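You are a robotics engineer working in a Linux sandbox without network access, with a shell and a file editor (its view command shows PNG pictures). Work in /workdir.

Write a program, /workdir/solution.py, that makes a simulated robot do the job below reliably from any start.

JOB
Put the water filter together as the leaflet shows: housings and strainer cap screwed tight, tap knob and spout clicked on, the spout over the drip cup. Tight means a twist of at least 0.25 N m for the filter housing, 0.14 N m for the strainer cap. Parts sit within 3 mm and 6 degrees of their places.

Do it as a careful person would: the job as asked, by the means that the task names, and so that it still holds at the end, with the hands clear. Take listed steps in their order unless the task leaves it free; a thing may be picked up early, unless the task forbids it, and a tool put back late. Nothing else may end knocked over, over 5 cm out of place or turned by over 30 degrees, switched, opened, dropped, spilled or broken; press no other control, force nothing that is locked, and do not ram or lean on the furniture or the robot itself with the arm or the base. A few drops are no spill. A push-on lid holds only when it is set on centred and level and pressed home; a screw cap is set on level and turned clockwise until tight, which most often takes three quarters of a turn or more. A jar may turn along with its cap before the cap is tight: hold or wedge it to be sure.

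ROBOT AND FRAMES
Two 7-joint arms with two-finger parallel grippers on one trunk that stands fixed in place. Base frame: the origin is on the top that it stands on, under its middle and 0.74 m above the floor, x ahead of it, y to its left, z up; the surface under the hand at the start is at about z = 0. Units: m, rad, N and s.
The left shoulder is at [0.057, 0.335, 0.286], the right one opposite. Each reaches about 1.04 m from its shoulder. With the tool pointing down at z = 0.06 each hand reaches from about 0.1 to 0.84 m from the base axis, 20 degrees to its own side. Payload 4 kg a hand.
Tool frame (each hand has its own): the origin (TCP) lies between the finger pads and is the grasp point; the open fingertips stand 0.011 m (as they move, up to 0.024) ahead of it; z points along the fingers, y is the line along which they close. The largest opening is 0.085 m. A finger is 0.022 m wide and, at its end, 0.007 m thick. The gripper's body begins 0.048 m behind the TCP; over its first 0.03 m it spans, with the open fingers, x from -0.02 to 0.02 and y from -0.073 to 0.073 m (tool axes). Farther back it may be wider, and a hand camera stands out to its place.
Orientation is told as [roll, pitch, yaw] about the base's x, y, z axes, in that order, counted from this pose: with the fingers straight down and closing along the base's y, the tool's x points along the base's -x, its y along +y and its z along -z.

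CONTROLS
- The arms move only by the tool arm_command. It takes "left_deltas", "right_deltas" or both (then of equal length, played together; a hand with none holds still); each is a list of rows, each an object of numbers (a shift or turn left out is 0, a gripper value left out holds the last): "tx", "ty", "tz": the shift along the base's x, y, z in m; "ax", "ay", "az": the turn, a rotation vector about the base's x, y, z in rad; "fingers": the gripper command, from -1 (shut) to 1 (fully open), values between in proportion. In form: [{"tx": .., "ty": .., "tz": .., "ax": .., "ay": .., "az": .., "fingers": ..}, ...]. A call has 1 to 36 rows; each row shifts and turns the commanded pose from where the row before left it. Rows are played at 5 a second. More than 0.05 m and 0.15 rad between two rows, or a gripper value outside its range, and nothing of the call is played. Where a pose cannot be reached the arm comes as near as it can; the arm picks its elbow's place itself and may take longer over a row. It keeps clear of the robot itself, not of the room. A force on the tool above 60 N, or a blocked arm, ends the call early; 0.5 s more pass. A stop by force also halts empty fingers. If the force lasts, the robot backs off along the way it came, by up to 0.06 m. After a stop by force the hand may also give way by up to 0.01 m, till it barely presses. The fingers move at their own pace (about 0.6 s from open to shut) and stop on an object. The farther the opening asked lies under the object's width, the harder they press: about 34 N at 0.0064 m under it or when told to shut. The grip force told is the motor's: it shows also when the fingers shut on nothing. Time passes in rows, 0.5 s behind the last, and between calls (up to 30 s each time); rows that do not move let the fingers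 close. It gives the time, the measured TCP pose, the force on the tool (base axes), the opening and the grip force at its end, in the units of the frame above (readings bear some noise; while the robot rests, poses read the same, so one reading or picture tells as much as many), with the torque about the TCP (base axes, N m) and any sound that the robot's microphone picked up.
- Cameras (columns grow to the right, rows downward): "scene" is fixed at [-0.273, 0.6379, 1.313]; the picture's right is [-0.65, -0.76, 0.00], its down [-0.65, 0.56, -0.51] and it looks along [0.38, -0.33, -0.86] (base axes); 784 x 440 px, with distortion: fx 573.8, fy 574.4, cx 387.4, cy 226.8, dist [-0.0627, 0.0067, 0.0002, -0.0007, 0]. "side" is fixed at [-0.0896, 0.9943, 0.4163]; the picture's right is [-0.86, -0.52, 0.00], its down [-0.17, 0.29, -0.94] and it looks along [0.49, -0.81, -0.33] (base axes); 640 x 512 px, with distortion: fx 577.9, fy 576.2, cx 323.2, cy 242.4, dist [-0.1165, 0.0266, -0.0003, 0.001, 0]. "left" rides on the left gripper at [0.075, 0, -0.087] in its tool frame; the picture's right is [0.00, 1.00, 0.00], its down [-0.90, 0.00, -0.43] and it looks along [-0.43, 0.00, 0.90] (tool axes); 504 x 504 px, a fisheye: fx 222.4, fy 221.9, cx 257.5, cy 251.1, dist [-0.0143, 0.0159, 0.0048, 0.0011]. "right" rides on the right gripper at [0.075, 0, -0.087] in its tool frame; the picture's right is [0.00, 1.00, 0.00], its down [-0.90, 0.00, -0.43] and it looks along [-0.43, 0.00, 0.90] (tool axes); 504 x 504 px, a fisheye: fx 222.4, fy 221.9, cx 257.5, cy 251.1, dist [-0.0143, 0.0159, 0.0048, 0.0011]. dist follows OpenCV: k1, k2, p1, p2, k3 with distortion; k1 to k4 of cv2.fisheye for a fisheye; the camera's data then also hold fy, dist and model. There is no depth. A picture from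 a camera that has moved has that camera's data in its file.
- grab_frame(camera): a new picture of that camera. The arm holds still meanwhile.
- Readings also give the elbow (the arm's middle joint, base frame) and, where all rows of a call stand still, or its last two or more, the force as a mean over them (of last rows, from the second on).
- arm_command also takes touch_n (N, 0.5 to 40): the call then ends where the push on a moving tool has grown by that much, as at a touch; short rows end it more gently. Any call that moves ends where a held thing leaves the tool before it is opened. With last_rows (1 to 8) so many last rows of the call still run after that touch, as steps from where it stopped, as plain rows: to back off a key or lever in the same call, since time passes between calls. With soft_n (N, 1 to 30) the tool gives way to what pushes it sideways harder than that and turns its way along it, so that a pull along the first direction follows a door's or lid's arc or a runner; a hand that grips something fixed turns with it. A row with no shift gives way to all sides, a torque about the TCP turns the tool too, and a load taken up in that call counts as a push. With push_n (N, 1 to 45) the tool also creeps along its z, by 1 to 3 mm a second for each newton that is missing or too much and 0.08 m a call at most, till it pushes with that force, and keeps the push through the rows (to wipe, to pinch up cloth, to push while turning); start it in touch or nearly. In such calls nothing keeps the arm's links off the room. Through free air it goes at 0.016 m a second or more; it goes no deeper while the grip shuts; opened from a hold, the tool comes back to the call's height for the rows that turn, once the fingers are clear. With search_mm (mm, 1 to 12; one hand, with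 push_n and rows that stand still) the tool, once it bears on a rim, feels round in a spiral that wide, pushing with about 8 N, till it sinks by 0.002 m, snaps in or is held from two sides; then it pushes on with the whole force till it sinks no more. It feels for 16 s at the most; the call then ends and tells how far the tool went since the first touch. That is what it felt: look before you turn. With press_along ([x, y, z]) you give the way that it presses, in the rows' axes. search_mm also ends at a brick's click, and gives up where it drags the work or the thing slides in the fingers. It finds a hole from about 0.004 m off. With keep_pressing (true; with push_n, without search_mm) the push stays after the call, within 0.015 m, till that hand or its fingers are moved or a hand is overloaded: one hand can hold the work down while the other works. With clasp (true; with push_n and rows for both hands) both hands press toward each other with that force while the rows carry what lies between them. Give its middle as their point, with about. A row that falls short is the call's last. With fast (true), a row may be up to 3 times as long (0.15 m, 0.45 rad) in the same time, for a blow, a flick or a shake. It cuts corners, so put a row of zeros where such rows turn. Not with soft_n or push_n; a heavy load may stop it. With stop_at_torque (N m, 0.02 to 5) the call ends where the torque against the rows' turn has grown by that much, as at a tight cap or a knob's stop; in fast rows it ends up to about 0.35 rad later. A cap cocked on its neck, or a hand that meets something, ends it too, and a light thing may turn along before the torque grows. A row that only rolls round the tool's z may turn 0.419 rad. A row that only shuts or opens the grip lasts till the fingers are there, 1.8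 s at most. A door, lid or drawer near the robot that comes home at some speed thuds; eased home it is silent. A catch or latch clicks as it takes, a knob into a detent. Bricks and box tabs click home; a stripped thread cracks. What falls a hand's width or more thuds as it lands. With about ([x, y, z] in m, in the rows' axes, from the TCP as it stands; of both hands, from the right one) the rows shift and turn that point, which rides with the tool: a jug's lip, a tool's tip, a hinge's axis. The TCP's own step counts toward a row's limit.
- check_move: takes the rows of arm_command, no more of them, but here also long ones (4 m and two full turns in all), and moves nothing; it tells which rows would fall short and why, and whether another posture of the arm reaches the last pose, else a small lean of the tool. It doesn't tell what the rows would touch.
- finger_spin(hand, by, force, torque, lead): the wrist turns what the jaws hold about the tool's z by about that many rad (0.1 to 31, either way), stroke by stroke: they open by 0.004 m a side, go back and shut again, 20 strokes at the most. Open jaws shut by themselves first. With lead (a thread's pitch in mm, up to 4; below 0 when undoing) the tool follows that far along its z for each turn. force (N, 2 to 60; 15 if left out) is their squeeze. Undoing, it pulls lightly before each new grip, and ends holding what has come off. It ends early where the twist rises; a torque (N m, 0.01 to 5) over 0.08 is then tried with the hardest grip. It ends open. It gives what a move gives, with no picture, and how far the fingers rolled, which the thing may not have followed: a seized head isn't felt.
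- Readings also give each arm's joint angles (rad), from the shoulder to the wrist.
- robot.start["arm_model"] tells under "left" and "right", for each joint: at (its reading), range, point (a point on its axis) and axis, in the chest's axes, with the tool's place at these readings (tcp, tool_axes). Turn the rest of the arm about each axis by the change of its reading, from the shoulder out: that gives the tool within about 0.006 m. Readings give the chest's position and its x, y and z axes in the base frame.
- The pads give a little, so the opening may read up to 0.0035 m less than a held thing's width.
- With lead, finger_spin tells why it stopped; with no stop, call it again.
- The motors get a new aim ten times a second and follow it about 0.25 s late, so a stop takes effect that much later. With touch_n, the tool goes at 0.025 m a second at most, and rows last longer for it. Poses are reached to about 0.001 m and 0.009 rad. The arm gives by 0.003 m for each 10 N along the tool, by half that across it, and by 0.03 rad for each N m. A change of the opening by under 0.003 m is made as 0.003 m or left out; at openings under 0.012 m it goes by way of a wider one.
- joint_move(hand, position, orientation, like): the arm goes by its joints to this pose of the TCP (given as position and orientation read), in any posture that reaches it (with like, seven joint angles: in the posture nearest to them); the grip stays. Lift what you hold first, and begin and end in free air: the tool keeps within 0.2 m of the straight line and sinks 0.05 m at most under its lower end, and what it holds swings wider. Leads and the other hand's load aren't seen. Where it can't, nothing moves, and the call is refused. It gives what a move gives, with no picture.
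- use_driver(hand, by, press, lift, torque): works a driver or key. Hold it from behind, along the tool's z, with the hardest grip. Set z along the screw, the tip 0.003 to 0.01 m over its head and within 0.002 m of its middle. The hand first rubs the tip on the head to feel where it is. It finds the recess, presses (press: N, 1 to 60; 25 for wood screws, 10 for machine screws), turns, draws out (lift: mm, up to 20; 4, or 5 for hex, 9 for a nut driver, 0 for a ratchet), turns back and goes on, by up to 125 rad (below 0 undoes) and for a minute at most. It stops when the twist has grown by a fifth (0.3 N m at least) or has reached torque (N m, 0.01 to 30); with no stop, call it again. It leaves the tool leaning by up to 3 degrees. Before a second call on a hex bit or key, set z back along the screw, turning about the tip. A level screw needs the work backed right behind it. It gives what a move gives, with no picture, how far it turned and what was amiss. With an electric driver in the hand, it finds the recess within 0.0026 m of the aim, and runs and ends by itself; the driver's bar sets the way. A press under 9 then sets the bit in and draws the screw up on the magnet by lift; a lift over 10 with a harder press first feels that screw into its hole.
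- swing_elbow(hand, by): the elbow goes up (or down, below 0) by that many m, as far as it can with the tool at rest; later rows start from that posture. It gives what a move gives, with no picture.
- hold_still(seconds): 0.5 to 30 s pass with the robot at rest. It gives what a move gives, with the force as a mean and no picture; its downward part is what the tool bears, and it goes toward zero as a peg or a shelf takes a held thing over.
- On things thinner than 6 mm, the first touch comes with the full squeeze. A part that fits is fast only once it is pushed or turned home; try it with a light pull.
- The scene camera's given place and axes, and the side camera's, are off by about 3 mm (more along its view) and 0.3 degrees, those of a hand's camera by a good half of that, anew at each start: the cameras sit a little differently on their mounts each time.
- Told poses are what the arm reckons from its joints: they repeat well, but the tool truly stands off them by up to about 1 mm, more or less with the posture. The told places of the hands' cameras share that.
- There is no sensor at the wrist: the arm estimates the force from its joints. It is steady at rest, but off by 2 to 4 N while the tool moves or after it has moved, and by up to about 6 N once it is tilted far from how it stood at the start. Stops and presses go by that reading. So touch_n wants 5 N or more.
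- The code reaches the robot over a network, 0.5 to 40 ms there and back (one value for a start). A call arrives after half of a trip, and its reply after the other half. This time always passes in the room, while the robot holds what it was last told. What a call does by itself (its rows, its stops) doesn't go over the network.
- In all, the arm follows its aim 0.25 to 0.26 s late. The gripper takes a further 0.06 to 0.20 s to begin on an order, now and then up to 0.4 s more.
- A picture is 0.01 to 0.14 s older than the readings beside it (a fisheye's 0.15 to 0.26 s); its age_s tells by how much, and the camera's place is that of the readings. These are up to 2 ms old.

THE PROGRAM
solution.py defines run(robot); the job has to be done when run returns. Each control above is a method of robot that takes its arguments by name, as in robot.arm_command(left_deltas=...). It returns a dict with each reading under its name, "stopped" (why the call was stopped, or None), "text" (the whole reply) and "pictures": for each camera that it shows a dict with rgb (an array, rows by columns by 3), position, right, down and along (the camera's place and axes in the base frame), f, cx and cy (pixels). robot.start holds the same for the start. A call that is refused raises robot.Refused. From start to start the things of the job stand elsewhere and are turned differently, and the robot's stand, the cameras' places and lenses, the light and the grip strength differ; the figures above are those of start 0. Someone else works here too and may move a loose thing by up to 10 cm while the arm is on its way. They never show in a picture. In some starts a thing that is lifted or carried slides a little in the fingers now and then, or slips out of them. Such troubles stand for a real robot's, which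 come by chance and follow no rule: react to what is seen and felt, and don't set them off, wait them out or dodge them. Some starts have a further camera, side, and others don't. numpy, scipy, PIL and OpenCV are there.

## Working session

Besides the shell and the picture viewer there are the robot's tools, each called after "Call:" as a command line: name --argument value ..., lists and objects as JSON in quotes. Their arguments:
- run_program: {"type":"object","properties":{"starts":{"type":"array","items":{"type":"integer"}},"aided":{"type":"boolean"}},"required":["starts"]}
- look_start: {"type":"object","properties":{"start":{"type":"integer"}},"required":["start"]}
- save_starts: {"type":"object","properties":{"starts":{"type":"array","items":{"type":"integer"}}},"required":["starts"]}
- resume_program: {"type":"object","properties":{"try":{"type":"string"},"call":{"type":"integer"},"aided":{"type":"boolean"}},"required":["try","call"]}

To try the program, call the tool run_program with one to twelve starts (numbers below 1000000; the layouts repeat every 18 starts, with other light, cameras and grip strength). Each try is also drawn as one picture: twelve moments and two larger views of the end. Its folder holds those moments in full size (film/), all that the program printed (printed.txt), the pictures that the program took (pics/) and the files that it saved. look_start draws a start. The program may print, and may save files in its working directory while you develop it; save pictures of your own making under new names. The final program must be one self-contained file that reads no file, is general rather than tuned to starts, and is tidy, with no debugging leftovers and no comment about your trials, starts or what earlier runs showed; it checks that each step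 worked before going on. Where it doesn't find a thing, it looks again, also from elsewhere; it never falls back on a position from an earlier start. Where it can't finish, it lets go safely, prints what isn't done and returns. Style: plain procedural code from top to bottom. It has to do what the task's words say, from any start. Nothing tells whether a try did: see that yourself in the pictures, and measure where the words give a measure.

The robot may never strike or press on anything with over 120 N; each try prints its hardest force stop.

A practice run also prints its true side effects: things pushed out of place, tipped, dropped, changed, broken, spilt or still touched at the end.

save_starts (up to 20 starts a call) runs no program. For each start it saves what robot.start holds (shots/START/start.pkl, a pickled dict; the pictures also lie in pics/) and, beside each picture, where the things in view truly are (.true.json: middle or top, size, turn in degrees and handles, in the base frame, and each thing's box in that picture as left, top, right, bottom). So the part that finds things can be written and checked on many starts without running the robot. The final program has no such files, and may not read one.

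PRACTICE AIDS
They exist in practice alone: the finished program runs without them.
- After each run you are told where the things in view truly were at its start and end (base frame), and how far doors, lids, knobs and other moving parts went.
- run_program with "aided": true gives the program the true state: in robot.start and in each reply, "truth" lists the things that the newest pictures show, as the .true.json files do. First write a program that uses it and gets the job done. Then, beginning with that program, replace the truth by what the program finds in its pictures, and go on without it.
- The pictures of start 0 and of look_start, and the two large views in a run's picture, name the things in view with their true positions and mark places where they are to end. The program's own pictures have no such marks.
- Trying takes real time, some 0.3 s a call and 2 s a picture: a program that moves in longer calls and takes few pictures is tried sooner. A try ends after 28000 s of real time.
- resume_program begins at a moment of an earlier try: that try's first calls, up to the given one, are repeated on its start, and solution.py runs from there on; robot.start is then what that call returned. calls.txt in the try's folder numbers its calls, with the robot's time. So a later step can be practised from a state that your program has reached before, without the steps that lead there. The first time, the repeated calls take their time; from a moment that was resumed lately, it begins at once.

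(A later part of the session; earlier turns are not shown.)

```bash
cd /workdir; cat dev/z_debug.py dev/build.sh dev/off.py dev/t44.py dev/lg.sh dev/ed.py
```

```text
# ================================================================ development only
import os, pickle, re, resource, time, traceback
np.set_printoptions(precision=1, suppress=True, linewidth=200)
_START = int(re.search(r'start(\d+)', os.getcwd()).group(1)) if 'start' in os.getcwd() else -1
_LOG = open('log.txt', 'w')
_D = dict(depth=0, truth=[], n=0, looks=[])
_NAME = {'sealing ring': 'ring', 'filter housing': 'housing', 'mesh strainer': 'strainer', 'strainer cap': 'cap', 'tap knob': 'knob',
         'drip cup': 'cup', 'water filter base': 'base', 'water filter leaflet': 'leaflet'}


def _log(*a):
    _LOG.write('%6.1f %s%s\n' % (W['now']['time'], ' ' * _D['depth'], ' '.join(str(x) for x in a)))
    _LOG.flush()


def _centre(thing):
    T = thing['pose']
    if thing['kind'] == 'base':
        return carry(T, [(0, 0, .029)])[0]
    if thing['kind'] == 'spout':
        return carry(T, [(-.037, 0, .068)])[0]
    return T[:3, 3]


def _err(thing):
    c = _centre(thing)
    same = [t for t in _D['truth'] if _NAME.get(t['name'], t['name']) == thing['kind']]
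    tilt = np.degrees(np.arccos(np.clip(abs(thing['pose'][2, 2]), 0, 1)))
    if not same:
        return '%s@%s tilt %.0f' % (thing['kind'][:4], c * 1000, tilt)
    t = min(same, key=lambda t: np.linalg.norm(c - t['centre']))
    s = '%s@%s err %s tilt %.1f/%s' % (thing['kind'][:4], np.round(c * 1000), (c - t['centre']) * 1000, tilt, t['tilt'])
    if thing['kind'] == 'base':
        s += ' yaw %.1f/%s' % (np.degrees(np.arctan2(thing['pose'][1, 0], thing['pose'][0, 0])), t['yaw'])
    return s


def _short(x):
    if isinstance(x, dict) and 'kind' in x:
        return x['kind'][:4]
    if isinstance(x, dict):
        return 'view'
    if isinstance(x, np.ndarray) and x.shape == (4, 4):
        return '<%s %.0fdeg>' % (np.round(x[:3, 3] * 1000, 1), np.degrees(np.arccos(min(1, abs(x[2, 2])))))
    if isinstance(x, (tuple, list)):
        return '(' + ','.join(_short(y) for y in x[:6]) + ')'
    if isinstance(x, (float, np.floating)):
        return '%.4g' % x
    return str(x)


def _wrap(name, after=None, enter=True):
    inner = globals()[name]

    def outer(*a, **k):
        if enter:
            _log('>' + name, *[_short(x) for x in a])
        _D['depth'] += 1
        t0 = time.process_time()
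        try:
            r = inner(*a, **k)
        finally:
            _D['depth'] -= 1
        if name == 'find_parts' and not a[2]:
            return r
        _log('<' + name, _short(r), after(r, *a) if after else '', '[cpu %.1f]' % (time.process_time() - t0) if time.process_time() - t0 > 1 else '')
        return r
    globals()[name] = outer


_call = call


def call(control, **arguments):
    _D['n'] += 1
    if W['now']['time'] > _ONLY.get('limit', 2000):
        raise TimeoutError('sim time limit')
    try:
        r = _call(control, **arguments)
    except Exception as e:
        _log('#%d' % _D['n'], control, 'REFUSED', e)
        raise
    hand = arguments.get('hand') or ('left' if 'left_deltas' in arguments else 'right')
    now = W['now']
    if control != 'hold_still':
        rows = arguments.get(hand + '_deltas', [])
        extra = {k: v for k, v in arguments.items() if k not in ('hand', 'position', 'orientation', 'like', hand + '_deltas')}
        tot = np.array([sum(row.get(k, 0) for row in rows) for k in ('tx', 'ty', 'tz', 'ax', 'ay', 'az')]) * (1000, 1000, 1000, 57.3, 57.3, 57.3)
        _log('#%d' % _D['n'], control[:5], hand[0], '%dx%s' % (len(rows), tot) if rows else '', extra or '', '->', np.array(now[hand + '_position']) * 1000,
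             'F', np.array(now[hand + '_ft_force']), 'Tz %.2f' % now[hand + '_torque'][2], 'w %.1f' % (1000 * width(hand)),
             'STOP: ' + str(now['stopped']) if now['stopped'] else '', 'HEARD ' + str(now['heard']) if 'heard' in now else '')
    return r


def look(hand):
    call('hold_still', seconds=.5)
    reply = W['robot'].grab_frame(camera=hand)
    _D['n'] += 1
    _D['truth'] = reply.get('truth', [])
    picture = reply['pictures'][hand]
    view = make_view(picture, hand, W['now'])
    view['n'] = len(_D['looks'])
    _log('#%d' % _D['n'], 'LOOK', view['n'], hand[0])
    _D['looks'].append(0)
    state = {k: v for k, v in W.items() if k not in ('robot', 'now')}
    os.makedirs('looks', exist_ok=True)
    pickle.dump((dict(picture, rgb=cv2.imencode('.png', picture['rgb'], [cv2.IMWRITE_PNG_COMPRESSION, 1])[1]), hand,
                 {k: v for k, v in W['now'].items() if k not in ('truth', 'pictures', 'text')}, state, _D['truth']),
                open('looks/%03d.pkl' % view['n'], 'wb'))
    return view


_fit = fit


def fit(*a, **k):
    _D['match'] = _fit(*a, **k)
    return _D['match']


def _things(r, *a):
    return '\n' + '\n'.join('          %s m%.2f' % (_err(t), t.get('match', 0)) for t in W['things'] if t['kind'] not in ('rails', 'ghost')) + '\n table %s' % (W['table'].ravel() * 1000)


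_wrap('survey', _things)
_wrap('follow_base', lambda r, *a: _err(W['base']) + ' m%.2f' % _D['match'], False)
_wrap('follow_parts', lambda r, view, t: _err(t) + ' m%.2f' % t.get('match', 0), False)
_wrap('follow_load', lambda r, t, *a: _err(t) + ' m%.2f' % _D['match'], False)
_wrap('sits', lambda r, t, *a: _err(t) + ' m%.2f' % _D['match'], False)
_wrap('calibrate_hand', lambda r, h: '%s %s %s' % (h in W['calibrated'], W['mount'][h][:3, 3] * 1000, turn_between(np.eye(3), W['mount'][h][:3, :3]) * 1000))
_wrap('plan_move', None, False)
_wrap('route', None, False)
_wrap('plan_nudge', None, False)
_wrap('find_parts', lambda r, *a: ' | '.join(_err(t) + ' m%.2f' % t.get('match', 0) for t in r), False)
_wrap('screw', lambda r, t: 'turns %s' % t.get('turns'))
for _name in ('advance', 'finish', 'nudge', 'pick', 'put', 'put_aside', 'set_down', 'find_again', 'find_base_again', 'press_ring', 'check_seats', 'height_of_top', 'click_home', 'let_go'):
    _wrap(_name)

_RNG = np.random.default_rng(_START + _ONLY.get('seed', 0))
_D['drops'], _D['when'] = {}, None


def _drop(moment):
    thing = load()
    if thing and _D['when'] == moment:
        _D['when'] = None
        _log('FORCED DROP', moment, thing['kind'])
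        play(W['hand'], fingers(KINDS[thing['kind']]['opening'] + .01))
        play(W['hand'], [{}] * 2 + fingers(0))


_pick, _swing, _look = pick, swing, look


def pick(thing, *a):
    r = _pick(thing, *a)
    kind = thing['kind']
    if r and _D['drops'].get(kind, 0) < _ONLY.get('drop', {}).get(kind, 0) and not _D.get('owed') == kind:
        _D['drops'][kind] = _D['drops'].get(kind, 0) + 1
        _D['when'] = _RNG.choice(['lift', 'swing', 'look'])
        _drop('lift')
    return r


def swing(hand, goal):
    if load() and _D['when'] == 'swing' and hand == W['hand']:
        _swing(hand, joints(hand) + _RNG.uniform(.3, .8) * (goal - joints(hand)))
        _drop('swing')
        return False
    return _swing(hand, goal)


def look(hand):
    _drop('look')
    return _look(hand)


if _ONLY.get('ghost'):
    KINDS['ghost'] = dict(solids=[*[post(*s, DECK, .147, .027) for s in SOCKETS], post(*NECK, DECK, .073, .018), post(*TAP, DECK, .061, .016),
                                  post(*CUP_RING, DECK, .06, .024)])
    _assemble = assemble

    def assemble():
        W['things'].append(dict(kind='ghost', seat=np.eye(4), fast=True, pose=W['base']['pose'], step=-1))
        _assemble()


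_run = run


def run(robot):
    if _START in _ONLY or 'steps' in _ONLY:
        _left = steps_left
        globals()['steps_left'] = lambda: [step for step in _left() if step in _ONLY.get(_START, _ONLY.get('steps'))]
    try:
        _run(robot)
    except TimeoutError:
        print('debug time limit')
    except Exception:
        _log(traceback.format_exc())
        print(traceback.format_exc()[-600:])
    print('sim %.0f s, cpu %.0f s, %d MB, %d calls' % (W['now']['time'], time.process_time(), resource.getrusage(resource.RUSAGE_SELF).ru_maxrss / 1024, _D['n']))
#!/bin/bash
# build.sh            -> clean solution.py ;  build.sh '{start:[steps]}' -> with the debug tail
cd /workdir
python - "$@" <<'PY'
import glob,sys
s='\n\n\n'.join(open(f).read().strip('\n') for f in sorted(glob.glob('src/[a-y]_*.py')))+'\n'
if len(sys.argv)>1: s+='\n_ONLY = '+sys.argv[1]+'\n'+open('dev/z_debug.py').read()
open('solution.py','w').write(s); compile(s,'solution.py','exec'); print(s.count('\n'),'lines')
PY
import sys,pickle,time; sys.path.insert(0,'/workdir/dev')
from sv import survey as load_survey, truth, save, grid
import glob
for f in sorted(glob.glob('/workdir/src/[a-y]_*.py')): exec(compile(open(f).read(),f,'exec'))
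NAME={'sealing ring':'ring','filter housing':'housing','mesh strainer':'strainer','strainer cap':'cap','tap knob':'knob','drip cup':'cup','water filter base':'base','water filter leaflet':'leaflet','cartridge tray':'tray','spout tray':'tray'}
def true_pose(t):
    kind=NAME.get(t['name'],t['name']); c=np.array(t['centre']); y=np.radians(t['yaw'])
    if kind=='base': T=pose((*c[:2],0),spin(Z,y))
    elif kind=='tray': T=pose((*c[:2],0),spin(Z,y+np.pi/2))
    elif kind=='leaflet': T=pose((*c[:2],0),spin(Z,y+np.pi/2))@pose((-.0965,0,0))
    elif kind=='spout': T=pose((*c[:2],.004),spin(Z,y+np.pi/2))@pose((.040,0,0),spin(Y,-.035))
    elif t['tilt']>60: T=pose(c,spin(Z,y)@spin(Y,np.pi/2))
    else: T=pose(c)
    return dict(kind=kind,pose=T)
def setup(k):
    W.clear(); load_arms(pickle.load(open('/workdir/shots/%d/start.pkl'%k,'rb'))); W['mount']={h:np.eye(4) for h in HANDS}
def views_of(k):
    return [make_view(p,HANDS[i//6],r) for i,(p,r,_) in enumerate(load_survey(k))]
def rgb_of(v,dim=True):
    im=v['image'][...,:3].astype(float); m=1-v['image'][...,3:]/255
    if dim: im=im*(1-.5*m)+m*np.array([60,0,60])
    return np.clip(im,0,255).astype(np.uint8)
def overlay(v,things,zoom=2,at=None,size=60,others=(),dim=True):
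    im=rgb_of(v,dim); o=np.zeros(2)
    if at is not None:
        c=project(v,np.array(at,float)); o=np.round(c)-size; im=cv2.warpAffine(im,np.array([[1,0,-o[0]],[0,1,-o[1]]],float),(2*size,2*size))
    im=cv2.resize(im,None,fx=zoom,fy=zoom,interpolation=cv2.INTER_CUBIC)
    for t in things:
        P,out,px,off,cl=edges(t,v,2,others)
        for uv,c in zip((project(v,P)-o+.5)*zoom-.5,cl):
            cv2.circle(im,(int(uv[0]*16),int(uv[1]*16)),16,(255,255,0) if c>.4 else (255,0,255),-1,16,4)
    return im

def load_look(run,n,restore=True):
    pic,hand,rd,state,tr=pickle.load(open('/workdir/runs/%s/looks/%03d.pkl'%(run,n),'rb'))
    pic['rgb']=cv2.imdecode(pic['rgb'],1)
    if restore: W.clear(); W.update(state); W['now']=rd
    v=make_view(pic,hand,rd); v['truth']=tr; v['now']=rd; v['state']=state; return v
def n_looks(run): return len(glob.glob('/workdir/runs/%s/looks/*.pkl'%run))
# post-drop views of the spout in run 022
__name__='x'; exec(open('/workdir/dev/off.py').read())
import re
def case(k,run='022'):
    run='%s_start%d'%(run,k); L=open('/workdir/runs/%s/log.txt'%run).read(); i=L.index('FORCED DROP'); j=L.index('<survey',i) if '<survey' in L[i:] else len(L)
    ns=[int(x) for x in re.findall(r'LOOK (\d+)',L[L.index('>put_aside',i):j])]
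    V=[load_look(run,n) for n in ns[::-1]][::-1]; t=[t for v in V for t in v['truth'] if t['name']=='spout'][-1]
    return V,t
if sys.argv[0].endswith('t44.py'):
    ims=[]
    for k in [int(a) for a in sys.argv[1:]]:
        V,t=case(k); p=np.array(t['centre']); print(k,len(V),t)
        for v in views_near(V,p)[:3]:
            im=overlay(v,[],2,p,85,dim=False); cv2.putText(im,str(k),(2,14),0,.5,(255,255,0)); ims.append(im)
    save('/workdir/dev/a.png',grid(ims,6))
#!/bin/bash
# lg.sh RUN [from] [to] : compact log
grep -v "joint .*Tz [-0-9.]* w [-0-9.]*  $\|<route (\|LOOK" runs/$1/log.txt | awk -v a=${2:-0} -v b=${3:-99999} '/^ *[0-9]+\.[0-9] /{t=$1} t>=a && t<=b' | sed 's/ 1x\[0. 0. 0. 0. 0. 0.\]/ grip/; s/STOP: stopped in row \([0-9]*\) ([a-z]* hand): /STOP\1 /; s/the force on the tool changed.*/touch/; s/the torque grew.*/torque/; s/  */ /g; s/arm_c //' | cut -c1-${W:-190}
def sub(p,a,b,n=1):
    s=open('/workdir/src/'+p).read(); assert s.count(a)>=1,(p,a); assert n==0 or s.count(a)==n,(p,a,s.count(a)); open('/workdir/src/'+p,'w').write(s.replace(a,b))
def redef(p,name,text):
    import re
    s=open('/workdir/src/'+p).read(); a=s.index('def %s('%name); m=re.search(r'\n\n\n(?=\S)',s[a:]); b=a+m.start() if m else len(s.rstrip())
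    open('/workdir/src/'+p,'w').write(s[:a]+text.strip('\n')+s[b:])
```

```bash
cd /workdir; ls -d runs/019* runs/021*; df -h . | tail -1; du -sh runs; dev/build.sh "{'limit':2500}"
```

```text
runs/019_start0
runs/019_start12
runs/019_start15
runs/019_start2
runs/019_start5
runs/019_start8
runs/021_start0
runs/021_start1
runs/021_start12
runs/021_start2
runs/021_start3
runs/021_start4
runs/021_start8
runs/021_start9
/dev/vda        252G  5.5G   76G   7% /
4.0G	runs
1975 lines
```

Call:
run_program --starts '[18,20,21,24,25,26,28,29,31,32,34,35]' --aided true

```text
start 18: the program ran to its end; ended at 1515 s after 799 calls; force stops 0; side effects: none; picture: runs/023_start18/film.png
truly, at the start (base frame, m): water filter base middle [0.334, 0.061, 0.029], turned -79.0 degrees; sealing ring middle [0.25, 0.46, 0.015], turned -90.0 degrees; sediment cartridge middle [0.382, 0.346, 0.052], turned -55.0 degrees; sealing ring middle [0.25, 0.372, 0.015], turned -90.0 degrees; carbon cartridge middle [0.413, -0.25, 0.052], turned 2.0 degrees; sealing ring middle [0.228, -0.208, 0.015], turned -85.0 degrees; mineral cartridge middle [0.4, 0.455, 0.052], turned -56.0 degrees; mesh strainer middle [0.392, 0.526, 0.016], turned -93.0 degrees; drip cup middle [0.55, -0.222, 0.012], turned 90.0 degrees; filter housing middle [0.586, 0.382, 0.027], turned -34.0 degrees; filter housing middle [0.138, 0.477, 0.027], turned -111.0 degrees; filter housing middle [0.383, -0.453, 0.027], turned -33.0 degrees; strainer cap middle [0.179, 0.16, 0.015], turned 72.0 degrees; spout middle [0.389, -0.31, 0.071], turned -85.0 degrees; tap knob middle [0.366, -0.262, 0.015], turned 9.0 degrees; water filter leaflet middle [0.603, 0.064, 0.133], turned -89.0 degrees
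truly, at the end (base frame, m): water filter base middle [0.334, 0.062, 0.029], turned -79.0 degrees; sealing ring middle [0.375, 0.028, 0.038], turned 131.0 degrees; sediment cartridge middle [0.344, 0.187, 0.084], turned -84.0 degrees; sealing ring middle [0.346, 0.185, 0.038], turned -45.0 degrees; carbon cartridge middle [0.359, 0.106, 0.084], turned -8.0 degrees; sealing ring middle [0.359, 0.106, 0.039], turned -139.0 degrees; mineral cartridge middle [0.376, 0.029, 0.084], turned -115.0 degrees; mesh strainer middle [0.263, 0.17, 0.052], turned -73.0 degrees; drip cup middle [0.321, -0.073, 0.048], turned 172.0 degrees; filter housing middle [0.36, 0.107, 0.094], turned -47.0 degrees; filter housing middle [0.375, 0.029, 0.094], turned -44.0 degrees; filter housing middle [0.345, 0.186, 0.094], turned -36.0 degrees; strainer cap middle [0.263, 0.17, 0.058], turned 64.0 degrees; spout middle [0.363, -0.065, 0.104], turned -79.0 degrees; tap knob middle [0.292, 0.013, 0.05], turned 61.0 degrees
The water filter is put together.
sim 1515 s, cpu 90 s, 169 MB, 799 calls

start 20: the program ran to its end; ended at 1357 s after 730 calls; force stops 0; side effects: none; picture: runs/023_start20/film.png
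truly, at the start (base frame, m): water filter base middle [0.342, -0.14, 0.029], turned -90.0 degrees; sealing ring middle [0.25, 0.26, 0.015], turned -90.0 degrees; sediment cartridge middle [0.359, 0.172, 0.052], turned 175.0 degrees; sealing ring middle [0.25, 0.172, 0.015], turned -90.0 degrees; carbon cartridge middle [0.261, -0.502, 0.052], turned 32.0 degrees; sealing ring middle [0.25, -0.415, 0.015], turned -90.0 degrees; mineral cartridge middle [0.314, 0.349, 0.048], turned 74.0 degrees; mesh strainer middle [0.326, 0.118, 0.02], turned 24.0 degrees; drip cup middle [0.159, -0.601, 0.012], turned -8.0 degrees; filter housing middle [0.533, 0.216, 0.027], turned -101.0 degrees; filter housing middle [0.199, -0.027, 0.027], turned -103.0 degrees; filter housing middle [0.174, -0.223, 0.027], turned 111.0 degrees; strainer cap middle [0.582, 0.334, 0.015], turned 52.0 degrees; spout middle [0.403, -0.53, 0.071], turned -90.0 degrees; tap knob middle [0.333, -0.411, 0.015], turned -100.0 degrees; water filter leaflet middle [0.604, -0.091, 0.133], turned -91.0 degrees
truly, at the end (base frame, m): water filter base middle [0.343, -0.139, 0.029], turned -90.0 degrees; sealing ring middle [0.376, -0.1, 0.038], turned -84.0 degrees; sediment cartridge middle [0.376, -0.02, 0.084], turned 155.0 degrees; sealing ring middle [0.379, -0.02, 0.039], turned -60.0 degrees; carbon cartridge middle [0.376, -0.1, 0.084], turned 114.0 degrees; sealing ring middle [0.378, -0.179, 0.038], turned -147.0 degrees; mineral cartridge middle [0.377, -0.179, 0.084], turned -27.0 degrees; mesh strainer middle [0.293, -0.02, 0.052], turned -88.0 degrees; drip cup middle [0.304, -0.27, 0.048], turned 72.0 degrees; filter housing middle [0.377, -0.179, 0.094], turned 5.0 degrees; filter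 housing middle [0.377, -0.019, 0.094], turned -172.0 degrees; filter housing middle [0.377, -0.099, 0.094], turned -103.0 degrees; strainer cap middle [0.293, -0.019, 0.058], turned -87.0 degrees; spout middle [0.347, -0.269, 0.104], turned -90.0 degrees; tap knob middle [0.293, -0.179, 0.05], turned 50.0 degrees
The water filter is put together.
sim 1357 s, cpu 69 s, 172 MB, 730 calls

start 21: the program ran to its end; ended at 1576 s after 859 calls; force stops 0; side effects: none; picture: runs/023_start21/film.png
truly, at the start (base frame, m): water filter base middle [0.343, -0.148, 0.029], turned -87.0 degrees; sealing ring middle [0.242, 0.25, 0.015], turned -88.0 degrees; sediment cartridge middle [0.343, 0.197, 0.052], turned -175.0 degrees; sealing ring middle [0.245, 0.162, 0.015], turned -88.0 degrees; carbon cartridge middle [0.202, -0.227, 0.048], turned -155.0 degrees; sealing ring middle [0.25, -0.415, 0.015], turned -90.0 degrees; mineral cartridge middle [0.174, -0.12, 0.048], turned -4.0 degrees; mesh strainer middle [0.454, 0.096, 0.02], turned -42.0 degrees; drip cup middle [0.299, -0.541, 0.016], turned -115.0 degrees; filter housing middle [0.211, 0.367, 0.027], turned -34.0 degrees; filter housing middle [0.384, 0.37, 0.027], turned -1.0 degrees; filter housing middle [0.31, -0.665, 0.027], turned -14.0 degrees; strainer cap middle [0.406, 0.257, 0.019], turned -25.0 degrees; spout middle [0.403, -0.53, 0.071], turned -90.0 degrees; tap knob middle [0.371, -0.467, 0.015], turned 4.0 degrees; water filter leaflet middle [0.603, -0.087, 0.133], turned -89.0 degrees
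truly, at the end (base frame, m): water filter base middle [0.341, -0.147, 0.029], turned -86.0 degrees; sealing ring middle [0.372, -0.105, 0.038], turned 154.0 degrees; sediment cartridge middle [0.367, -0.025, 0.084], turned 159.0 degrees; sealing ring middle [0.367, -0.027, 0.038], turned -173.0 degrees; carbon cartridge middle [0.373, -0.106, 0.084], turned -132.0 degrees; sealing ring middle [0.379, -0.184, 0.038], turned -150.0 degrees; mineral cartridge middle [0.378, -0.184, 0.084], turned 20.0 degrees; mesh strainer middle [0.284, -0.031, 0.052], turned -50.0 degrees; drip cup middle [0.312, -0.28, 0.048], turned 19.0 degrees; filter housing middle [0.367, -0.025, 0.094], turned 155.0 degrees; filter housing middle [0.372, -0.105, 0.094], turned -153.0 degrees; filter housing middle [0.378, -0.185, 0.094], turned -128.0 degrees; strainer cap middle [0.283, -0.031, 0.058], turned -80.0 degrees; spout middle [0.354, -0.276, 0.104], turned -88.0 degrees; tap knob middle [0.294, -0.191, 0.05], turned 88.0 degrees
The water filter is put together.
sim 1576 s, cpu 76 s, 170 MB, 859 calls

start 24: the program ran to its end; ended at 1542 s after 844 calls; force stops 0; side effects: none; picture: runs/023_start24/film.png
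truly, at the start (base frame, m): water filter base middle [0.294, -0.163, 0.029], turned 178.0 degrees; sealing ring middle [0.25, 0.26, 0.015], turned -90.0 degrees; sediment cartridge middle [0.319, 0.213, 0.052], turned 40.0 degrees; sealing ring middle [0.25, 0.172, 0.015], turned -90.0 degrees; carbon cartridge middle [0.267, -0.495, 0.052], turned 45.0 degrees; sealing ring middle [0.25, -0.415, 0.015], turned -90.0 degrees; mineral cartridge middle [0.43, 0.12, 0.052], turned 162.0 degrees; mesh strainer middle [0.392, -0.021, 0.016], turned -121.0 degrees; drip cup middle [0.555, -0.521, 0.012], turned 163.0 degrees; filter housing middle [0.408, 0.373, 0.027], turned 172.0 degrees; filter housing middle [0.302, 0.0, 0.027], turned 125.0 degrees; filter housing middle [0.383, -0.671, 0.027], turned 39.0 degrees; strainer cap middle [0.3, 0.375, 0.015], turned 3.0 degrees; spout middle [0.403, -0.53, 0.071], turned -90.0 degrees; tap knob middle [0.336, -0.418, 0.015], turned 12.0 degrees; water filter leaflet middle [0.592, -0.14, 0.133], turned -90.0 degrees
truly, at the end (base frame, m): water filter base middle [0.294, -0.163, 0.029], turned 178.0 degrees; sealing ring middle [0.333, -0.198, 0.038], turned 127.0 degrees; sediment cartridge middle [0.413, -0.202, 0.084], turned 8.0 degrees; sealing ring middle [0.252, -0.196, 0.039], turned -14.0 degrees; carbon cartridge middle [0.332, -0.199, 0.084], turned 113.0 degrees; sealing ring middle [0.412, -0.203, 0.038], turned -54.0 degrees; mineral cartridge middle [0.253, -0.196, 0.084], turned 120.0 degrees; mesh strainer middle [0.416, -0.119, 0.052], turned -125.0 degrees; drip cup middle [0.165, -0.12, 0.048], turned -108.0 degrees; filter housing middle [0.253, -0.196, 0.094], turned 159.0 degrees;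 filter housing middle [0.333, -0.199, 0.094], turned 120.0 degrees; filter housing middle [0.413, -0.202, 0.094], turned 120.0 degrees; strainer cap middle [0.416, -0.118, 0.058], turned 22.0 degrees; spout middle [0.165, -0.163, 0.104], turned 176.0 degrees; tap knob middle [0.256, -0.112, 0.05], turned 79.0 degrees
The water filter is put together.
sim 1542 s, cpu 79 s, 172 MB, 844 calls

start 25: the program ran to its end; ended at 1433 s after 765 calls; force stops 0; side effects: none; picture: runs/023_start25/film.png
truly, at the start (base frame, m): water filter base middle [0.289, -0.021, 0.029], turned 90.0 degrees; sealing ring middle [0.25, 0.36, 0.015], turned -90.0 degrees; sediment cartridge middle [0.331, 0.316, 0.052], turned -77.0 degrees; sealing ring middle [0.25, 0.272, 0.015], turned -90.0 degrees; carbon cartridge middle [0.222, -0.431, 0.052], turned 64.0 degrees; sealing ring middle [0.246, -0.308, 0.015], turned -89.0 degrees; mineral cartridge middle [0.443, 0.084, 0.048], turned 4.0 degrees; mesh strainer middle [0.472, 0.455, 0.016], turned -25.0 degrees; drip cup middle [0.319, -0.502, 0.012], turned 93.0 degrees; filter housing middle [0.076, 0.152, 0.027], turned 64.0 degrees; filter housing middle [0.405, 0.264, 0.031], turned 2.0 degrees; filter housing middle [0.333, -0.303, 0.031], turned -102.0 degrees; strainer cap middle [0.376, 0.479, 0.015], turned 58.0 degrees; spout middle [0.401, -0.419, 0.071], turned -89.0 degrees; tap knob middle [0.289, -0.422, 0.015], turned 147.0 degrees; water filter leaflet middle [0.604, -0.071, 0.133], turned -89.0 degrees
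truly, at the end (base frame, m): water filter base middle [0.288, -0.022, 0.029], turned 90.0 degrees; sealing ring middle [0.253, 0.018, 0.039], turned 169.0 degrees; sediment cartridge middle [0.255, -0.142, 0.084], turned -146.0 degrees; sealing ring middle [0.253, -0.142, 0.039], turned -3.0 degrees; carbon cartridge middle [0.254, -0.062, 0.084], turned 145.0 degrees; sealing ring middle [0.254, -0.063, 0.038], turned -145.0 degrees; mineral cartridge middle [0.254, 0.018, 0.084], turned 14.0 degrees; mesh strainer middle [0.339, -0.142, 0.052], turned -73.0 degrees; drip cup middle [0.326, 0.109, 0.048], turned -137.0 degrees; filter housing middle [0.253, 0.018, 0.094], turned 143.0 degrees; filter housing middle [0.254, -0.062, 0.094], turned -83.0 degrees; filter housing middle [0.254, -0.142, 0.094], turned -23.0 degrees; strainer cap middle [0.338, -0.142, 0.058], turned -7.0 degrees; spout middle [0.283, 0.108, 0.104], turned 91.0 degrees; tap knob middle [0.337, 0.018, 0.05], turned 95.0 degrees
The water filter is put together.
sim 1433 s, cpu 71 s, 171 MB, 765 calls

start 26: the program ran to its end; ended at 1611 s after 844 calls; force stops 0; side effects: none; picture: runs/023_start26/film.png
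truly, at the start (base frame, m): water filter base middle [0.352, -0.013, 0.029], turned -91.0 degrees; sealing ring middle [0.25, 0.36, 0.015], turned -90.0 degrees; sediment cartridge middle [0.348, 0.297, 0.052], turned -104.0 degrees; sealing ring middle [0.25, 0.272, 0.015], turned -90.0 degrees; carbon cartridge middle [0.548, -0.328, 0.048], turned -166.0 degrees; sealing ring middle [0.25, -0.315, 0.015], turned -90.0 degrees; mineral cartridge middle [0.602, 0.31, 0.048], turned 40.0 degrees; mesh strainer middle [0.297, 0.201, 0.02], turned 171.0 degrees; drip cup middle [0.149, -0.263, 0.012], turned 48.0 degrees; filter housing middle [0.424, 0.292, 0.031], turned -178.0 degrees; filter housing middle [0.397, 0.433, 0.027], turned 0.0 degrees; filter housing middle [0.409, -0.394, 0.031], turned -88.0 degrees; strainer cap middle [0.2, -0.11, 0.015], turned 86.0 degrees; spout middle [0.403, -0.43, 0.071], turned -90.0 degrees; tap knob middle [0.342, -0.332, 0.015], turned -74.0 degrees; water filter leaflet middle [0.6, -0.04, 0.133], turned -89.0 degrees
truly, at the end (base frame, m): water filter base middle [0.351, -0.012, 0.029], turned -91.0 degrees; sealing ring middle [0.386, 0.027, 0.038], turned 157.0 degrees; sediment cartridge middle [0.386, 0.108, 0.084], turned -125.0 degrees; sealing ring middle [0.387, 0.107, 0.039], turned -49.0 degrees; carbon cartridge middle [0.385, 0.028, 0.084], turned -116.0 degrees; sealing ring middle [0.385, -0.053, 0.038], turned -121.0 degrees; mineral cartridge middle [0.385, -0.053, 0.084], turned -11.0 degrees; mesh strainer middle [0.302, 0.108, 0.052], turned 141.0 degrees; drip cup middle [0.313, -0.141, 0.048], turned -12.0 degrees; filter housing middle [0.386, 0.107, 0.094], turned -35.0 degrees;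 filter housing middle [0.386, 0.027, 0.094], turned -173.0 degrees; filter housing middle [0.385, -0.053, 0.094], turned 161.0 degrees; strainer cap middle [0.302, 0.108, 0.058], turned -161.0 degrees; spout middle [0.354, -0.141, 0.104], turned -92.0 degrees; tap knob middle [0.301, -0.052, 0.05], turned -65.0 degrees
The water filter is put together.
sim 1611 s, cpu 86 s, 169 MB, 844 calls

start 28: the program ran to its end; ended at 1445 s after 760 calls; force stops 0; side effects: none; picture: runs/023_start28/film.png
truly, at the start (base frame, m): water filter base middle [0.29, -0.172, 0.029], turned 174.0 degrees; sealing ring middle [0.25, 0.26, 0.015], turned -90.0 degrees; sediment cartridge middle [0.342, 0.185, 0.052], turned -90.0 degrees; sealing ring middle [0.25, 0.172, 0.015], turned -90.0 degrees; carbon cartridge middle [0.276, -0.371, 0.048], turned 97.0 degrees; sealing ring middle [0.199, -0.46, 0.015], turned -80.0 degrees; mineral cartridge middle [0.256, -0.002, 0.048], turned 8.0 degrees; mesh strainer middle [0.29, 0.339, 0.016], turned 178.0 degrees; drip cup middle [0.348, -0.323, 0.012], turned 170.0 degrees; filter housing middle [0.452, 0.157, 0.031], turned -87.0 degrees; filter housing middle [0.356, 0.001, 0.027], turned 61.0 degrees; filter housing middle [0.406, -0.465, 0.031], turned 16.0 degrees; strainer cap middle [0.56, 0.302, 0.015], turned 148.0 degrees; spout middle [0.368, -0.548, 0.071], turned -80.0 degrees; tap knob middle [0.321, -0.47, 0.015], turned -123.0 degrees; water filter leaflet middle [0.589, -0.156, 0.133], turned -87.0 degrees
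truly, at the end (base frame, m): water filter base middle [0.29, -0.172, 0.029], turned 174.0 degrees; sealing ring middle [0.325, -0.209, 0.039], turned 108.0 degrees; sediment cartridge middle [0.406, -0.218, 0.084], turned -116.0 degrees; sealing ring middle [0.405, -0.22, 0.038], turned -97.0 degrees; carbon cartridge middle [0.327, -0.21, 0.084], turned -29.0 degrees; sealing ring middle [0.247, -0.202, 0.039], turned 7.0 degrees; mineral cartridge middle [0.246, -0.201, 0.084], turned 2.0 degrees; mesh strainer middle [0.415, -0.136, 0.052], turned 59.0 degrees; drip cup middle [0.164, -0.12, 0.048], turned -97.0 degrees; filter housing middle [0.246, -0.201, 0.094], turned -111.0 degrees; filter housing middle [0.326, -0.21, 0.094], turned 158.0 degrees; filter housing middle [0.405, -0.219, 0.094], turned -143.0 degrees; strainer cap middle [0.415, -0.135, 0.058], turned 98.0 degrees; spout middle [0.161, -0.162, 0.104], turned 172.0 degrees; tap knob middle [0.256, -0.118, 0.05], turned -120.0 degrees
The water filter is put together.
sim 1445 s, cpu 69 s, 171 MB, 760 calls

start 29: the program ran to its end; ended at 1356 s after 738 calls; force stops 0; side effects: none; picture: runs/023_start29/film.png
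truly, at the start (base frame, m): water filter base middle [0.335, -0.141, 0.029], turned -88.0 degrees; sealing ring middle [0.25, 0.26, 0.015], turned -90.0 degrees; sediment cartridge middle [0.334, 0.237, 0.052], turned 71.0 degrees; sealing ring middle [0.25, 0.172, 0.015], turned -90.0 degrees; carbon cartridge middle [0.538, -0.541, 0.048], turned -123.0 degrees; sealing ring middle [0.25, -0.415, 0.015], turned -90.0 degrees; mineral cartridge middle [0.412, 0.129, 0.052], turned -48.0 degrees; mesh strainer middle [0.442, 0.194, 0.02], turned -121.0 degrees; drip cup middle [0.11, -0.535, 0.012], turned 131.0 degrees; filter housing middle [0.59, 0.192, 0.027], turned 37.0 degrees; filter housing middle [0.423, 0.253, 0.031], turned -98.0 degrees; filter housing middle [0.159, -0.223, 0.027], turned -39.0 degrees; strainer cap middle [0.306, 0.386, 0.015], turned -47.0 degrees; spout middle [0.403, -0.53, 0.071], turned -90.0 degrees; tap knob middle [0.365, -0.473, 0.015], turned -81.0 degrees; water filter leaflet middle [0.601, -0.159, 0.133], turned -89.0 degrees
truly, at the end (base frame, m): water filter base middle [0.336, -0.141, 0.029], turned -88.0 degrees; sealing ring middle [0.368, -0.101, 0.039], turned 151.0 degrees; sediment cartridge middle [0.366, -0.021, 0.084], turned 43.0 degrees; sealing ring middle [0.367, -0.021, 0.038], turned -77.0 degrees; carbon cartridge middle [0.369, -0.1, 0.084], turned -61.0 degrees; sealing ring middle [0.371, -0.18, 0.039], turned -150.0 degrees; mineral cartridge middle [0.37, -0.18, 0.084], turned -77.0 degrees; mesh strainer middle [0.281, -0.023, 0.052], turned 111.0 degrees; drip cup middle [0.302, -0.272, 0.048], turned 173.0 degrees; filter housing middle [0.369, -0.1, 0.094], turned -53.0 degrees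; filter housing middle [0.371, -0.18, 0.094], turned 175.0 degrees; filter housing middle [0.366, -0.02, 0.094], turned -98.0 degrees; strainer cap middle [0.283, -0.023, 0.058], turned 176.0 degrees; spout middle [0.344, -0.27, 0.104], turned -90.0 degrees; tap knob middle [0.287, -0.183, 0.05], turned 2.0 degrees
The water filter is put together.
sim 1356 s, cpu 70 s, 170 MB, 738 calls

start 31: the program ran to its end; ended at 1401 s after 729 calls; force stops 0; side effects: none; picture: runs/023_start31/film.png
truly, at the start (base frame, m): water filter base middle [0.342, -0.174, 0.029], turned -91.0 degrees; sealing ring middle [0.22, 0.201, 0.015], turned -92.0 degrees; sediment cartridge middle [0.294, 0.094, 0.052], turned 7.0 degrees; sealing ring middle [0.218, 0.113, 0.015], turned -92.0 degrees; carbon cartridge middle [0.226, -0.584, 0.052], turned -151.0 degrees; sealing ring middle [0.25, -0.465, 0.015], turned -90.0 degrees; mineral cartridge middle [0.411, 0.145, 0.052], turned -172.0 degrees; mesh strainer middle [0.249, 0.035, 0.02], turned 19.0 degrees; drip cup middle [0.598, -0.448, 0.012], turned 55.0 degrees; filter housing middle [0.451, 0.291, 0.027], turned -11.0 degrees; filter housing middle [0.139, -0.115, 0.027], turned -4.0 degrees; filter housing middle [0.388, -0.687, 0.027], turned 164.0 degrees; strainer cap middle [0.516, 0.143, 0.015], turned 35.0 degrees; spout middle [0.403, -0.58, 0.071], turned -90.0 degrees; tap knob middle [0.285, -0.521, 0.015], turned 1.0 degrees; water filter leaflet middle [0.606, -0.186, 0.133], turned -90.0 degrees
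truly, at the end (base frame, m): water filter base middle [0.343, -0.176, 0.029], turned -91.0 degrees; sealing ring middle [0.379, -0.056, 0.038], turned -68.0 degrees; sediment cartridge middle [0.379, -0.056, 0.084], turned -14.0 degrees; sealing ring middle [0.377, -0.138, 0.038], turned -32.0 degrees; carbon cartridge middle [0.378, -0.136, 0.084], turned -62.0 degrees; sealing ring middle [0.376, -0.215, 0.039], turned -1.0 degrees; mineral cartridge middle [0.375, -0.216, 0.084], turned 157.0 degrees; mesh strainer middle [0.249, 0.035, 0.02], turned 19.0 degrees; drip cup middle [0.598, -0.448, 0.012], turned 55.0 degrees; filter housing middle [0.618, 0.122, 0.053], turned 79.0 degrees; filter housing middle [0.379, -0.056, 0.094], turned 161.0 degrees; filter housing middle [0.377, -0.136, 0.094], turned 127.0 degrees; strainer cap middle [0.516, 0.143, 0.015], turned 35.0 degrees; spout middle [0.403, -0.58, 0.071], turned -90.0 degrees; tap knob middle [0.285, -0.521, 0.015], turned 1.0 degrees
Not fitted: housing 3, mesh strainer, strainer cap, tap knob, drip cup, spout
sim 1401 s, cpu 136 s, 183 MB, 729 calls

start 32: the program ran to its end; ended at 1340 s after 711 calls; force stops 0; side effects: none; picture: runs/023_start32/film.png
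truly, at the start (base frame, m): water filter base middle [0.268, -0.213, 0.029], turned 74.0 degrees; sealing ring middle [0.193, 0.196, 0.015], turned -98.0 degrees; sediment cartridge middle [0.274, 0.109, 0.052], turned -98.0 degrees; sealing ring middle [0.181, 0.109, 0.015], turned -98.0 degrees; carbon cartridge middle [0.078, -0.439, 0.048], turned -49.0 degrees; sealing ring middle [0.23, -0.497, 0.015], turned -93.0 degrees; mineral cartridge middle [0.325, 0.342, 0.048], turned 110.0 degrees; mesh strainer middle [0.236, 0.023, 0.02], turned -131.0 degrees; drip cup middle [0.268, -0.62, 0.016], turned -118.0 degrees; filter housing middle [0.534, 0.135, 0.027], turned 60.0 degrees; filter housing middle [0.366, 0.116, 0.031], turned -129.0 degrees; filter housing middle [0.382, -0.558, 0.031], turned -168.0 degrees; strainer cap middle [0.372, 0.012, 0.019], turned -143.0 degrees; spout middle [0.375, -0.621, 0.071], turned -93.0 degrees; tap knob middle [0.328, -0.539, 0.015], turned -27.0 degrees; cartridge tray middle [0.275, 0.114, 0.006], turned -98.0 degrees
truly, at the end (base frame, m): water filter base middle [0.267, -0.213, 0.029], turned 73.0 degrees; sealing ring middle [0.246, -0.165, 0.039], turned -72.0 degrees; sediment cartridge middle [0.201, -0.319, 0.084], turned 15.0 degrees; sealing ring middle [0.2, -0.319, 0.038], turned 31.0 degrees; carbon cartridge middle [0.223, -0.242, 0.084], turned 45.0 degrees; sealing ring middle [0.223, -0.241, 0.038], turned 22.0 degrees; mineral cartridge middle [0.245, -0.164, 0.084], turned 73.0 degrees; mesh strainer middle [0.28, -0.343, 0.052], turned 162.0 degrees; drip cup middle [0.268, -0.62, 0.016], turned -118.0 degrees; filter housing middle [0.223, -0.242, 0.094], turned 48.0 degrees;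 filter housing middle [0.2, -0.318, 0.094], turned 43.0 degrees; filter housing middle [0.246, -0.165, 0.094], turned 129.0 degrees; strainer cap middle [0.281, -0.342, 0.064], turned 92.0 degrees; spout middle [0.375, -0.621, 0.071], turned -93.0 degrees; tap knob middle [0.314, -0.542, 0.015], turned -21.0 degrees
Not fitted: strainer cap, tap knob, drip cup, spout
sim 1340 s, cpu 67 s, 173 MB, 711 calls

start 34: the program ran to its end; ended at 1480 s after 791 calls; force stops 0; side effects: none; picture: runs/023_start34/film.png
truly, at the start (base frame, m): water filter base middle [0.297, -0.166, 0.029], turned -83.0 degrees; sealing ring middle [0.2, 0.21, 0.015], turned -90.0 degrees; sediment cartridge middle [0.292, 0.135, 0.052], turned -90.0 degrees; sealing ring middle [0.2, 0.122, 0.015], turned -90.0 degrees; carbon cartridge middle [0.186, -0.671, 0.048], turned 164.0 degrees; sealing ring middle [0.194, -0.43, 0.015], turned -96.0 degrees; mineral cartridge middle [0.069, 0.212, 0.048], turned 90.0 degrees; mesh strainer middle [0.172, -0.103, 0.016], turned -5.0 degrees; drip cup middle [0.357, -0.67, 0.012], turned -171.0 degrees; filter housing middle [0.42, 0.312, 0.027], turned 159.0 degrees; filter housing middle [0.379, 0.191, 0.031], turned -86.0 degrees; filter housing middle [0.501, -0.496, 0.027], turned 67.0 degrees; strainer cap middle [0.555, 0.184, 0.015], turned 100.0 degrees; spout middle [0.334, -0.56, 0.071], turned -96.0 degrees; tap knob middle [0.262, -0.49, 0.015], turned 177.0 degrees; water filter leaflet middle [0.551, -0.134, 0.133], turned -89.0 degrees
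truly, at the end (base frame, m): water filter base middle [0.296, -0.166, 0.029], turned -83.0 degrees; sealing ring middle [0.316, -0.043, 0.039], turned -70.0 degrees; sediment cartridge middle [0.316, -0.043, 0.084], turned -103.0 degrees; sealing ring middle [0.325, -0.123, 0.039], turned 118.0 degrees; carbon cartridge middle [0.324, -0.122, 0.084], turned -89.0 degrees; sealing ring middle [0.333, -0.202, 0.038], turned -142.0 degrees; mineral cartridge middle [0.334, -0.202, 0.084], turned 157.0 degrees; mesh strainer middle [0.233, -0.053, 0.052], turned -55.0 degrees; drip cup middle [0.273, -0.3, 0.048], turned -114.0 degrees; filter housing middle [0.325, -0.122, 0.094], turned 178.0 degrees; filter housing middle [0.316, -0.043, 0.094], turned 163.0 degrees; filter housing middle [0.334, -0.202, 0.094], turned -133.0 degrees; strainer cap middle [0.233, -0.052, 0.058], turned -11.0 degrees; spout middle [0.315, -0.296, 0.104], turned -82.0 degrees; tap knob middle [0.251, -0.211, 0.05], turned -136.0 degrees
The water filter is put together.
sim 1480 s, cpu 86 s, 168 MB, 791 calls

start 35: the program ran to its end; ended at 1994 s after 987 calls; force stops 0; side effects: none; picture: runs/023_start35/film.png
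truly, at the start (base frame, m): water filter base middle [0.254, -0.192, 0.029], turned 100.0 degrees; sealing ring middle [0.2, 0.21, 0.015], turned -90.0 degrees; sediment cartridge middle [0.305, 0.105, 0.052], turned 75.0 degrees; sealing ring middle [0.2, 0.122, 0.015], turned -90.0 degrees; carbon cartridge middle [0.05, -0.603, 0.048], turned -119.0 degrees; sealing ring middle [0.2, -0.465, 0.015], turned -90.0 degrees; mineral cartridge middle [0.068, 0.048, 0.048], turned -93.0 degrees; mesh strainer middle [0.059, -0.129, 0.016], turned 74.0 degrees; drip cup middle [0.1, -0.431, 0.012], turned -22.0 degrees; filter housing middle [0.489, 0.161, 0.027], turned -125.0 degrees; filter housing middle [0.374, 0.064, 0.031], turned 179.0 degrees; filter housing middle [0.547, -0.534, 0.027], turned 95.0 degrees; strainer cap middle [0.307, 0.331, 0.015], turned -50.0 degrees; spout middle [0.353, -0.58, 0.071], turned -90.0 degrees; tap knob middle [0.261, -0.551, 0.015], turned -4.0 degrees; water filter leaflet middle [0.542, -0.19, 0.133], turned -90.0 degrees
truly, at the end (base frame, m): water filter base middle [0.254, -0.193, 0.029], turned 100.0 degrees; sealing ring middle [0.215, -0.159, 0.039], turned 12.0 degrees; sediment cartridge middle [0.242, -0.318, 0.084], turned 149.0 degrees; sealing ring middle [0.241, -0.317, 0.039], turned 37.0 degrees; carbon cartridge middle [0.227, -0.238, 0.084], turned 6.0 degrees; sealing ring middle [0.229, -0.237, 0.039], turned -139.0 degrees; mineral cartridge middle [0.213, -0.16, 0.084], turned -126.0 degrees; mesh strainer middle [0.059, -0.129, 0.016], turned 74.0 degrees; drip cup middle [0.1, -0.431, 0.012], turned -22.0 degrees; filter housing middle [0.505, 0.06, 0.027], turned 61.0 degrees; filter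 housing middle [0.243, -0.317, 0.094], turned -18.0 degrees; filter housing middle [0.228, -0.238, 0.094], turned 66.0 degrees; strainer cap middle [0.307, 0.331, 0.015], turned -50.0 degrees; spout middle [0.353, -0.58, 0.071], turned -90.0 degrees; tap knob middle [0.261, -0.551, 0.015], turned -4.0 degrees
Not fitted: sealing ring 2, housing 3, mesh strainer, strainer cap, tap knob, drip cup, spout
sim 1994 s, cpu 188 s, 186 MB, 987 calls
```

```bash
cd /workdir; for k in 31 32 35; do echo == $k; grep -n "advance\|FORCED\|survey\|plan_move\|plan_nudge\|find_again\|put_aside\|REFUSED\|Traceback" runs/023_start$k/log.txt | grep -v "<advance" | cut -c1-170 | tail -32; done
```

```text
== 31
560: 623.7   <find_again None  [cpu 1.8]
563: 623.7 >advance 7
564: 623.7  <plan_move (3.475,left,<[497.4 277.4  39.8] 39deg>,0.054,None)  
565: 623.7  <plan_move (2.75,right,<[ 371.7 -783.9   41.1] 0deg>,0.054,<[180. -75.  27.] 90deg>)  [cpu 3.6]
603: 681.5 >advance 7
604: 681.5  <plan_move (3.475,left,<[497.4 277.4  39.8] 39deg>,0.054,None)  
605: 681.5  <plan_move (1.674,right,<[200.7 -30.7  38.7] 40deg>,0.054,None)  
645: 728.2 >advance 7
698: 831.2 >advance 8
699: 831.2  <plan_move (3.977,left,<[497.4 277.4  39.8] 39deg>,0.054,<[620. 105.  53.] 0deg>)  [cpu 2.6]
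724: 863.7   #463 joint_move REFUSED it found no way there; nothing moved
744: 891.0 >advance 8
745: 891.0  <plan_move (0.09334,left,<[620.  105.  102.2] 0deg>,0.054,None)  
756: 905.8   >find_again hous
757: 905.8    >survey ()
850:1041.5    <survey None 
870:1041.5   <find_again None  [cpu 16.4]
873:1041.5 >advance 8
874:1041.5  <plan_move None  
876:1041.5   <plan_nudge None  [cpu 1.3]
879:1041.5 >survey
969:1177.2 <survey None 
989:1177.2 >advance 8
990:1177.2  <plan_move None  
992:1177.2   <plan_nudge None  [cpu 1.1]
995:1177.2 >survey
1085:1313.8 <survey None 
1105:1313.8 >advance 8
1106:1313.8  <plan_move None  
1108:1313.8   <plan_nudge None  [cpu 1.3]
1111:1313.8 >survey
1160:1384.5 <survey None 
== 32
822:1029.5 >advance 8
823:1029.5  <plan_move None  
825:1029.5   <plan_nudge (right,<[ 344.9 -567.3   85.2] 0deg>,[ 0.1  0.  -0. ],True)  [cpu 2.6]
841:1057.4   >find_again hous
852:1078.8   <find_again None  [cpu 1.5]
855:1078.8 >advance 8
856:1078.8  <plan_move (1.454,right,<[ 394.8 -507.3   43.9] 36deg>,0.054,None)  
896:1134.4 >advance 8
949:1233.3 >advance 9
950:1233.3  <plan_move (2.271,right,<[237.7  25.4  50.9] 10deg>,0.017,None)  [cpu 1.5]
989:1274.7 >advance 9
996:1275.8 >advance 10
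997:1275.8  <plan_move (0.6756,right,<[369.2  16.7  37.8] 20deg>,0.036,None)  
1036:1314.3 >advance 10
1045:1315.4 >advance 10
1054:1316.6 >advance 10
1063:1317.7 >advance 10
1072:1318.9 >advance 10
1081:1320.0 >advance 10
1090:1321.2 >advance 10
1099:1322.4 >advance 10
1108:1323.5 >advance 10
1117:1324.7 >advance 10
1126:1325.8 >advance 10
1135:1327.0 >advance 10
1144:1328.2 >advance 10
1153:1329.3 >advance 10
1162:1330.5 >advance 10
1171:1331.7 >advance 10
1180:1332.8 >advance 10
1189:1334.0 >advance 10
1198:1335.1 >advance 10
== 35
811: 966.4  <plan_move (2.728,left,<[458.9  78.9  41.7] 27deg>,0.054,<[520. 210.  27.] 90deg>)  [cpu 4.1]
852:1026.9 >advance 7
853:1026.9  <plan_move (1.383,right,<[469.7 171.3  34.4] 36deg>,0.054,None)  
854:1026.9  <plan_move None  [cpu 2.6]
896:1073.3 >advance 7
951:1178.0 >advance 8
952:1178.0  <plan_move (2.715,left,<[458.9  78.9  41.7] 27deg>,0.054,<[520. 210.  27.] 90deg>)  [cpu 4.4]
966:1202.3   >find_again hous
977:1221.8   <find_again None  [cpu 1.7]
980:1221.8 >advance 8
981:1221.8  <plan_move (2.715,left,<[458.6  79.   40.8] 27deg>,0.054,<[520. 210.  27.] 90deg>)  [cpu 4.4]
994:1249.6   >find_again hous
1005:1269.2    >survey (view,view,view)
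1056:1343.8    <survey None 
1076:1343.8   <find_again None  [cpu 11.5]
1079:1343.8 >advance 8
1080:1343.8  <plan_move (1.394,right,<[387.5 124.7  36.6] 44deg>,0.054,None)  
1103:1379.3 >advance 8
1104:1379.3  <plan_move (3.395,right,<[391.5 134.8  35.6] 44deg>,0.054,None)  
1115:1388.8   >find_again hous
1129:1420.3    >survey (view,view,view)
1223:1564.2    <survey None 
1242:1564.2   <find_again None  [cpu 25.6]
1245:1564.2 >advance 1
1247:1564.2 >survey
1339:1703.7 <survey None 
1358:1703.7 >advance 1
1360:1703.7 >survey
1452:1841.6 <survey None 
1471:1841.6 >advance 1
1473:1841.6 >survey
1565:1980.0 <survey None 
```

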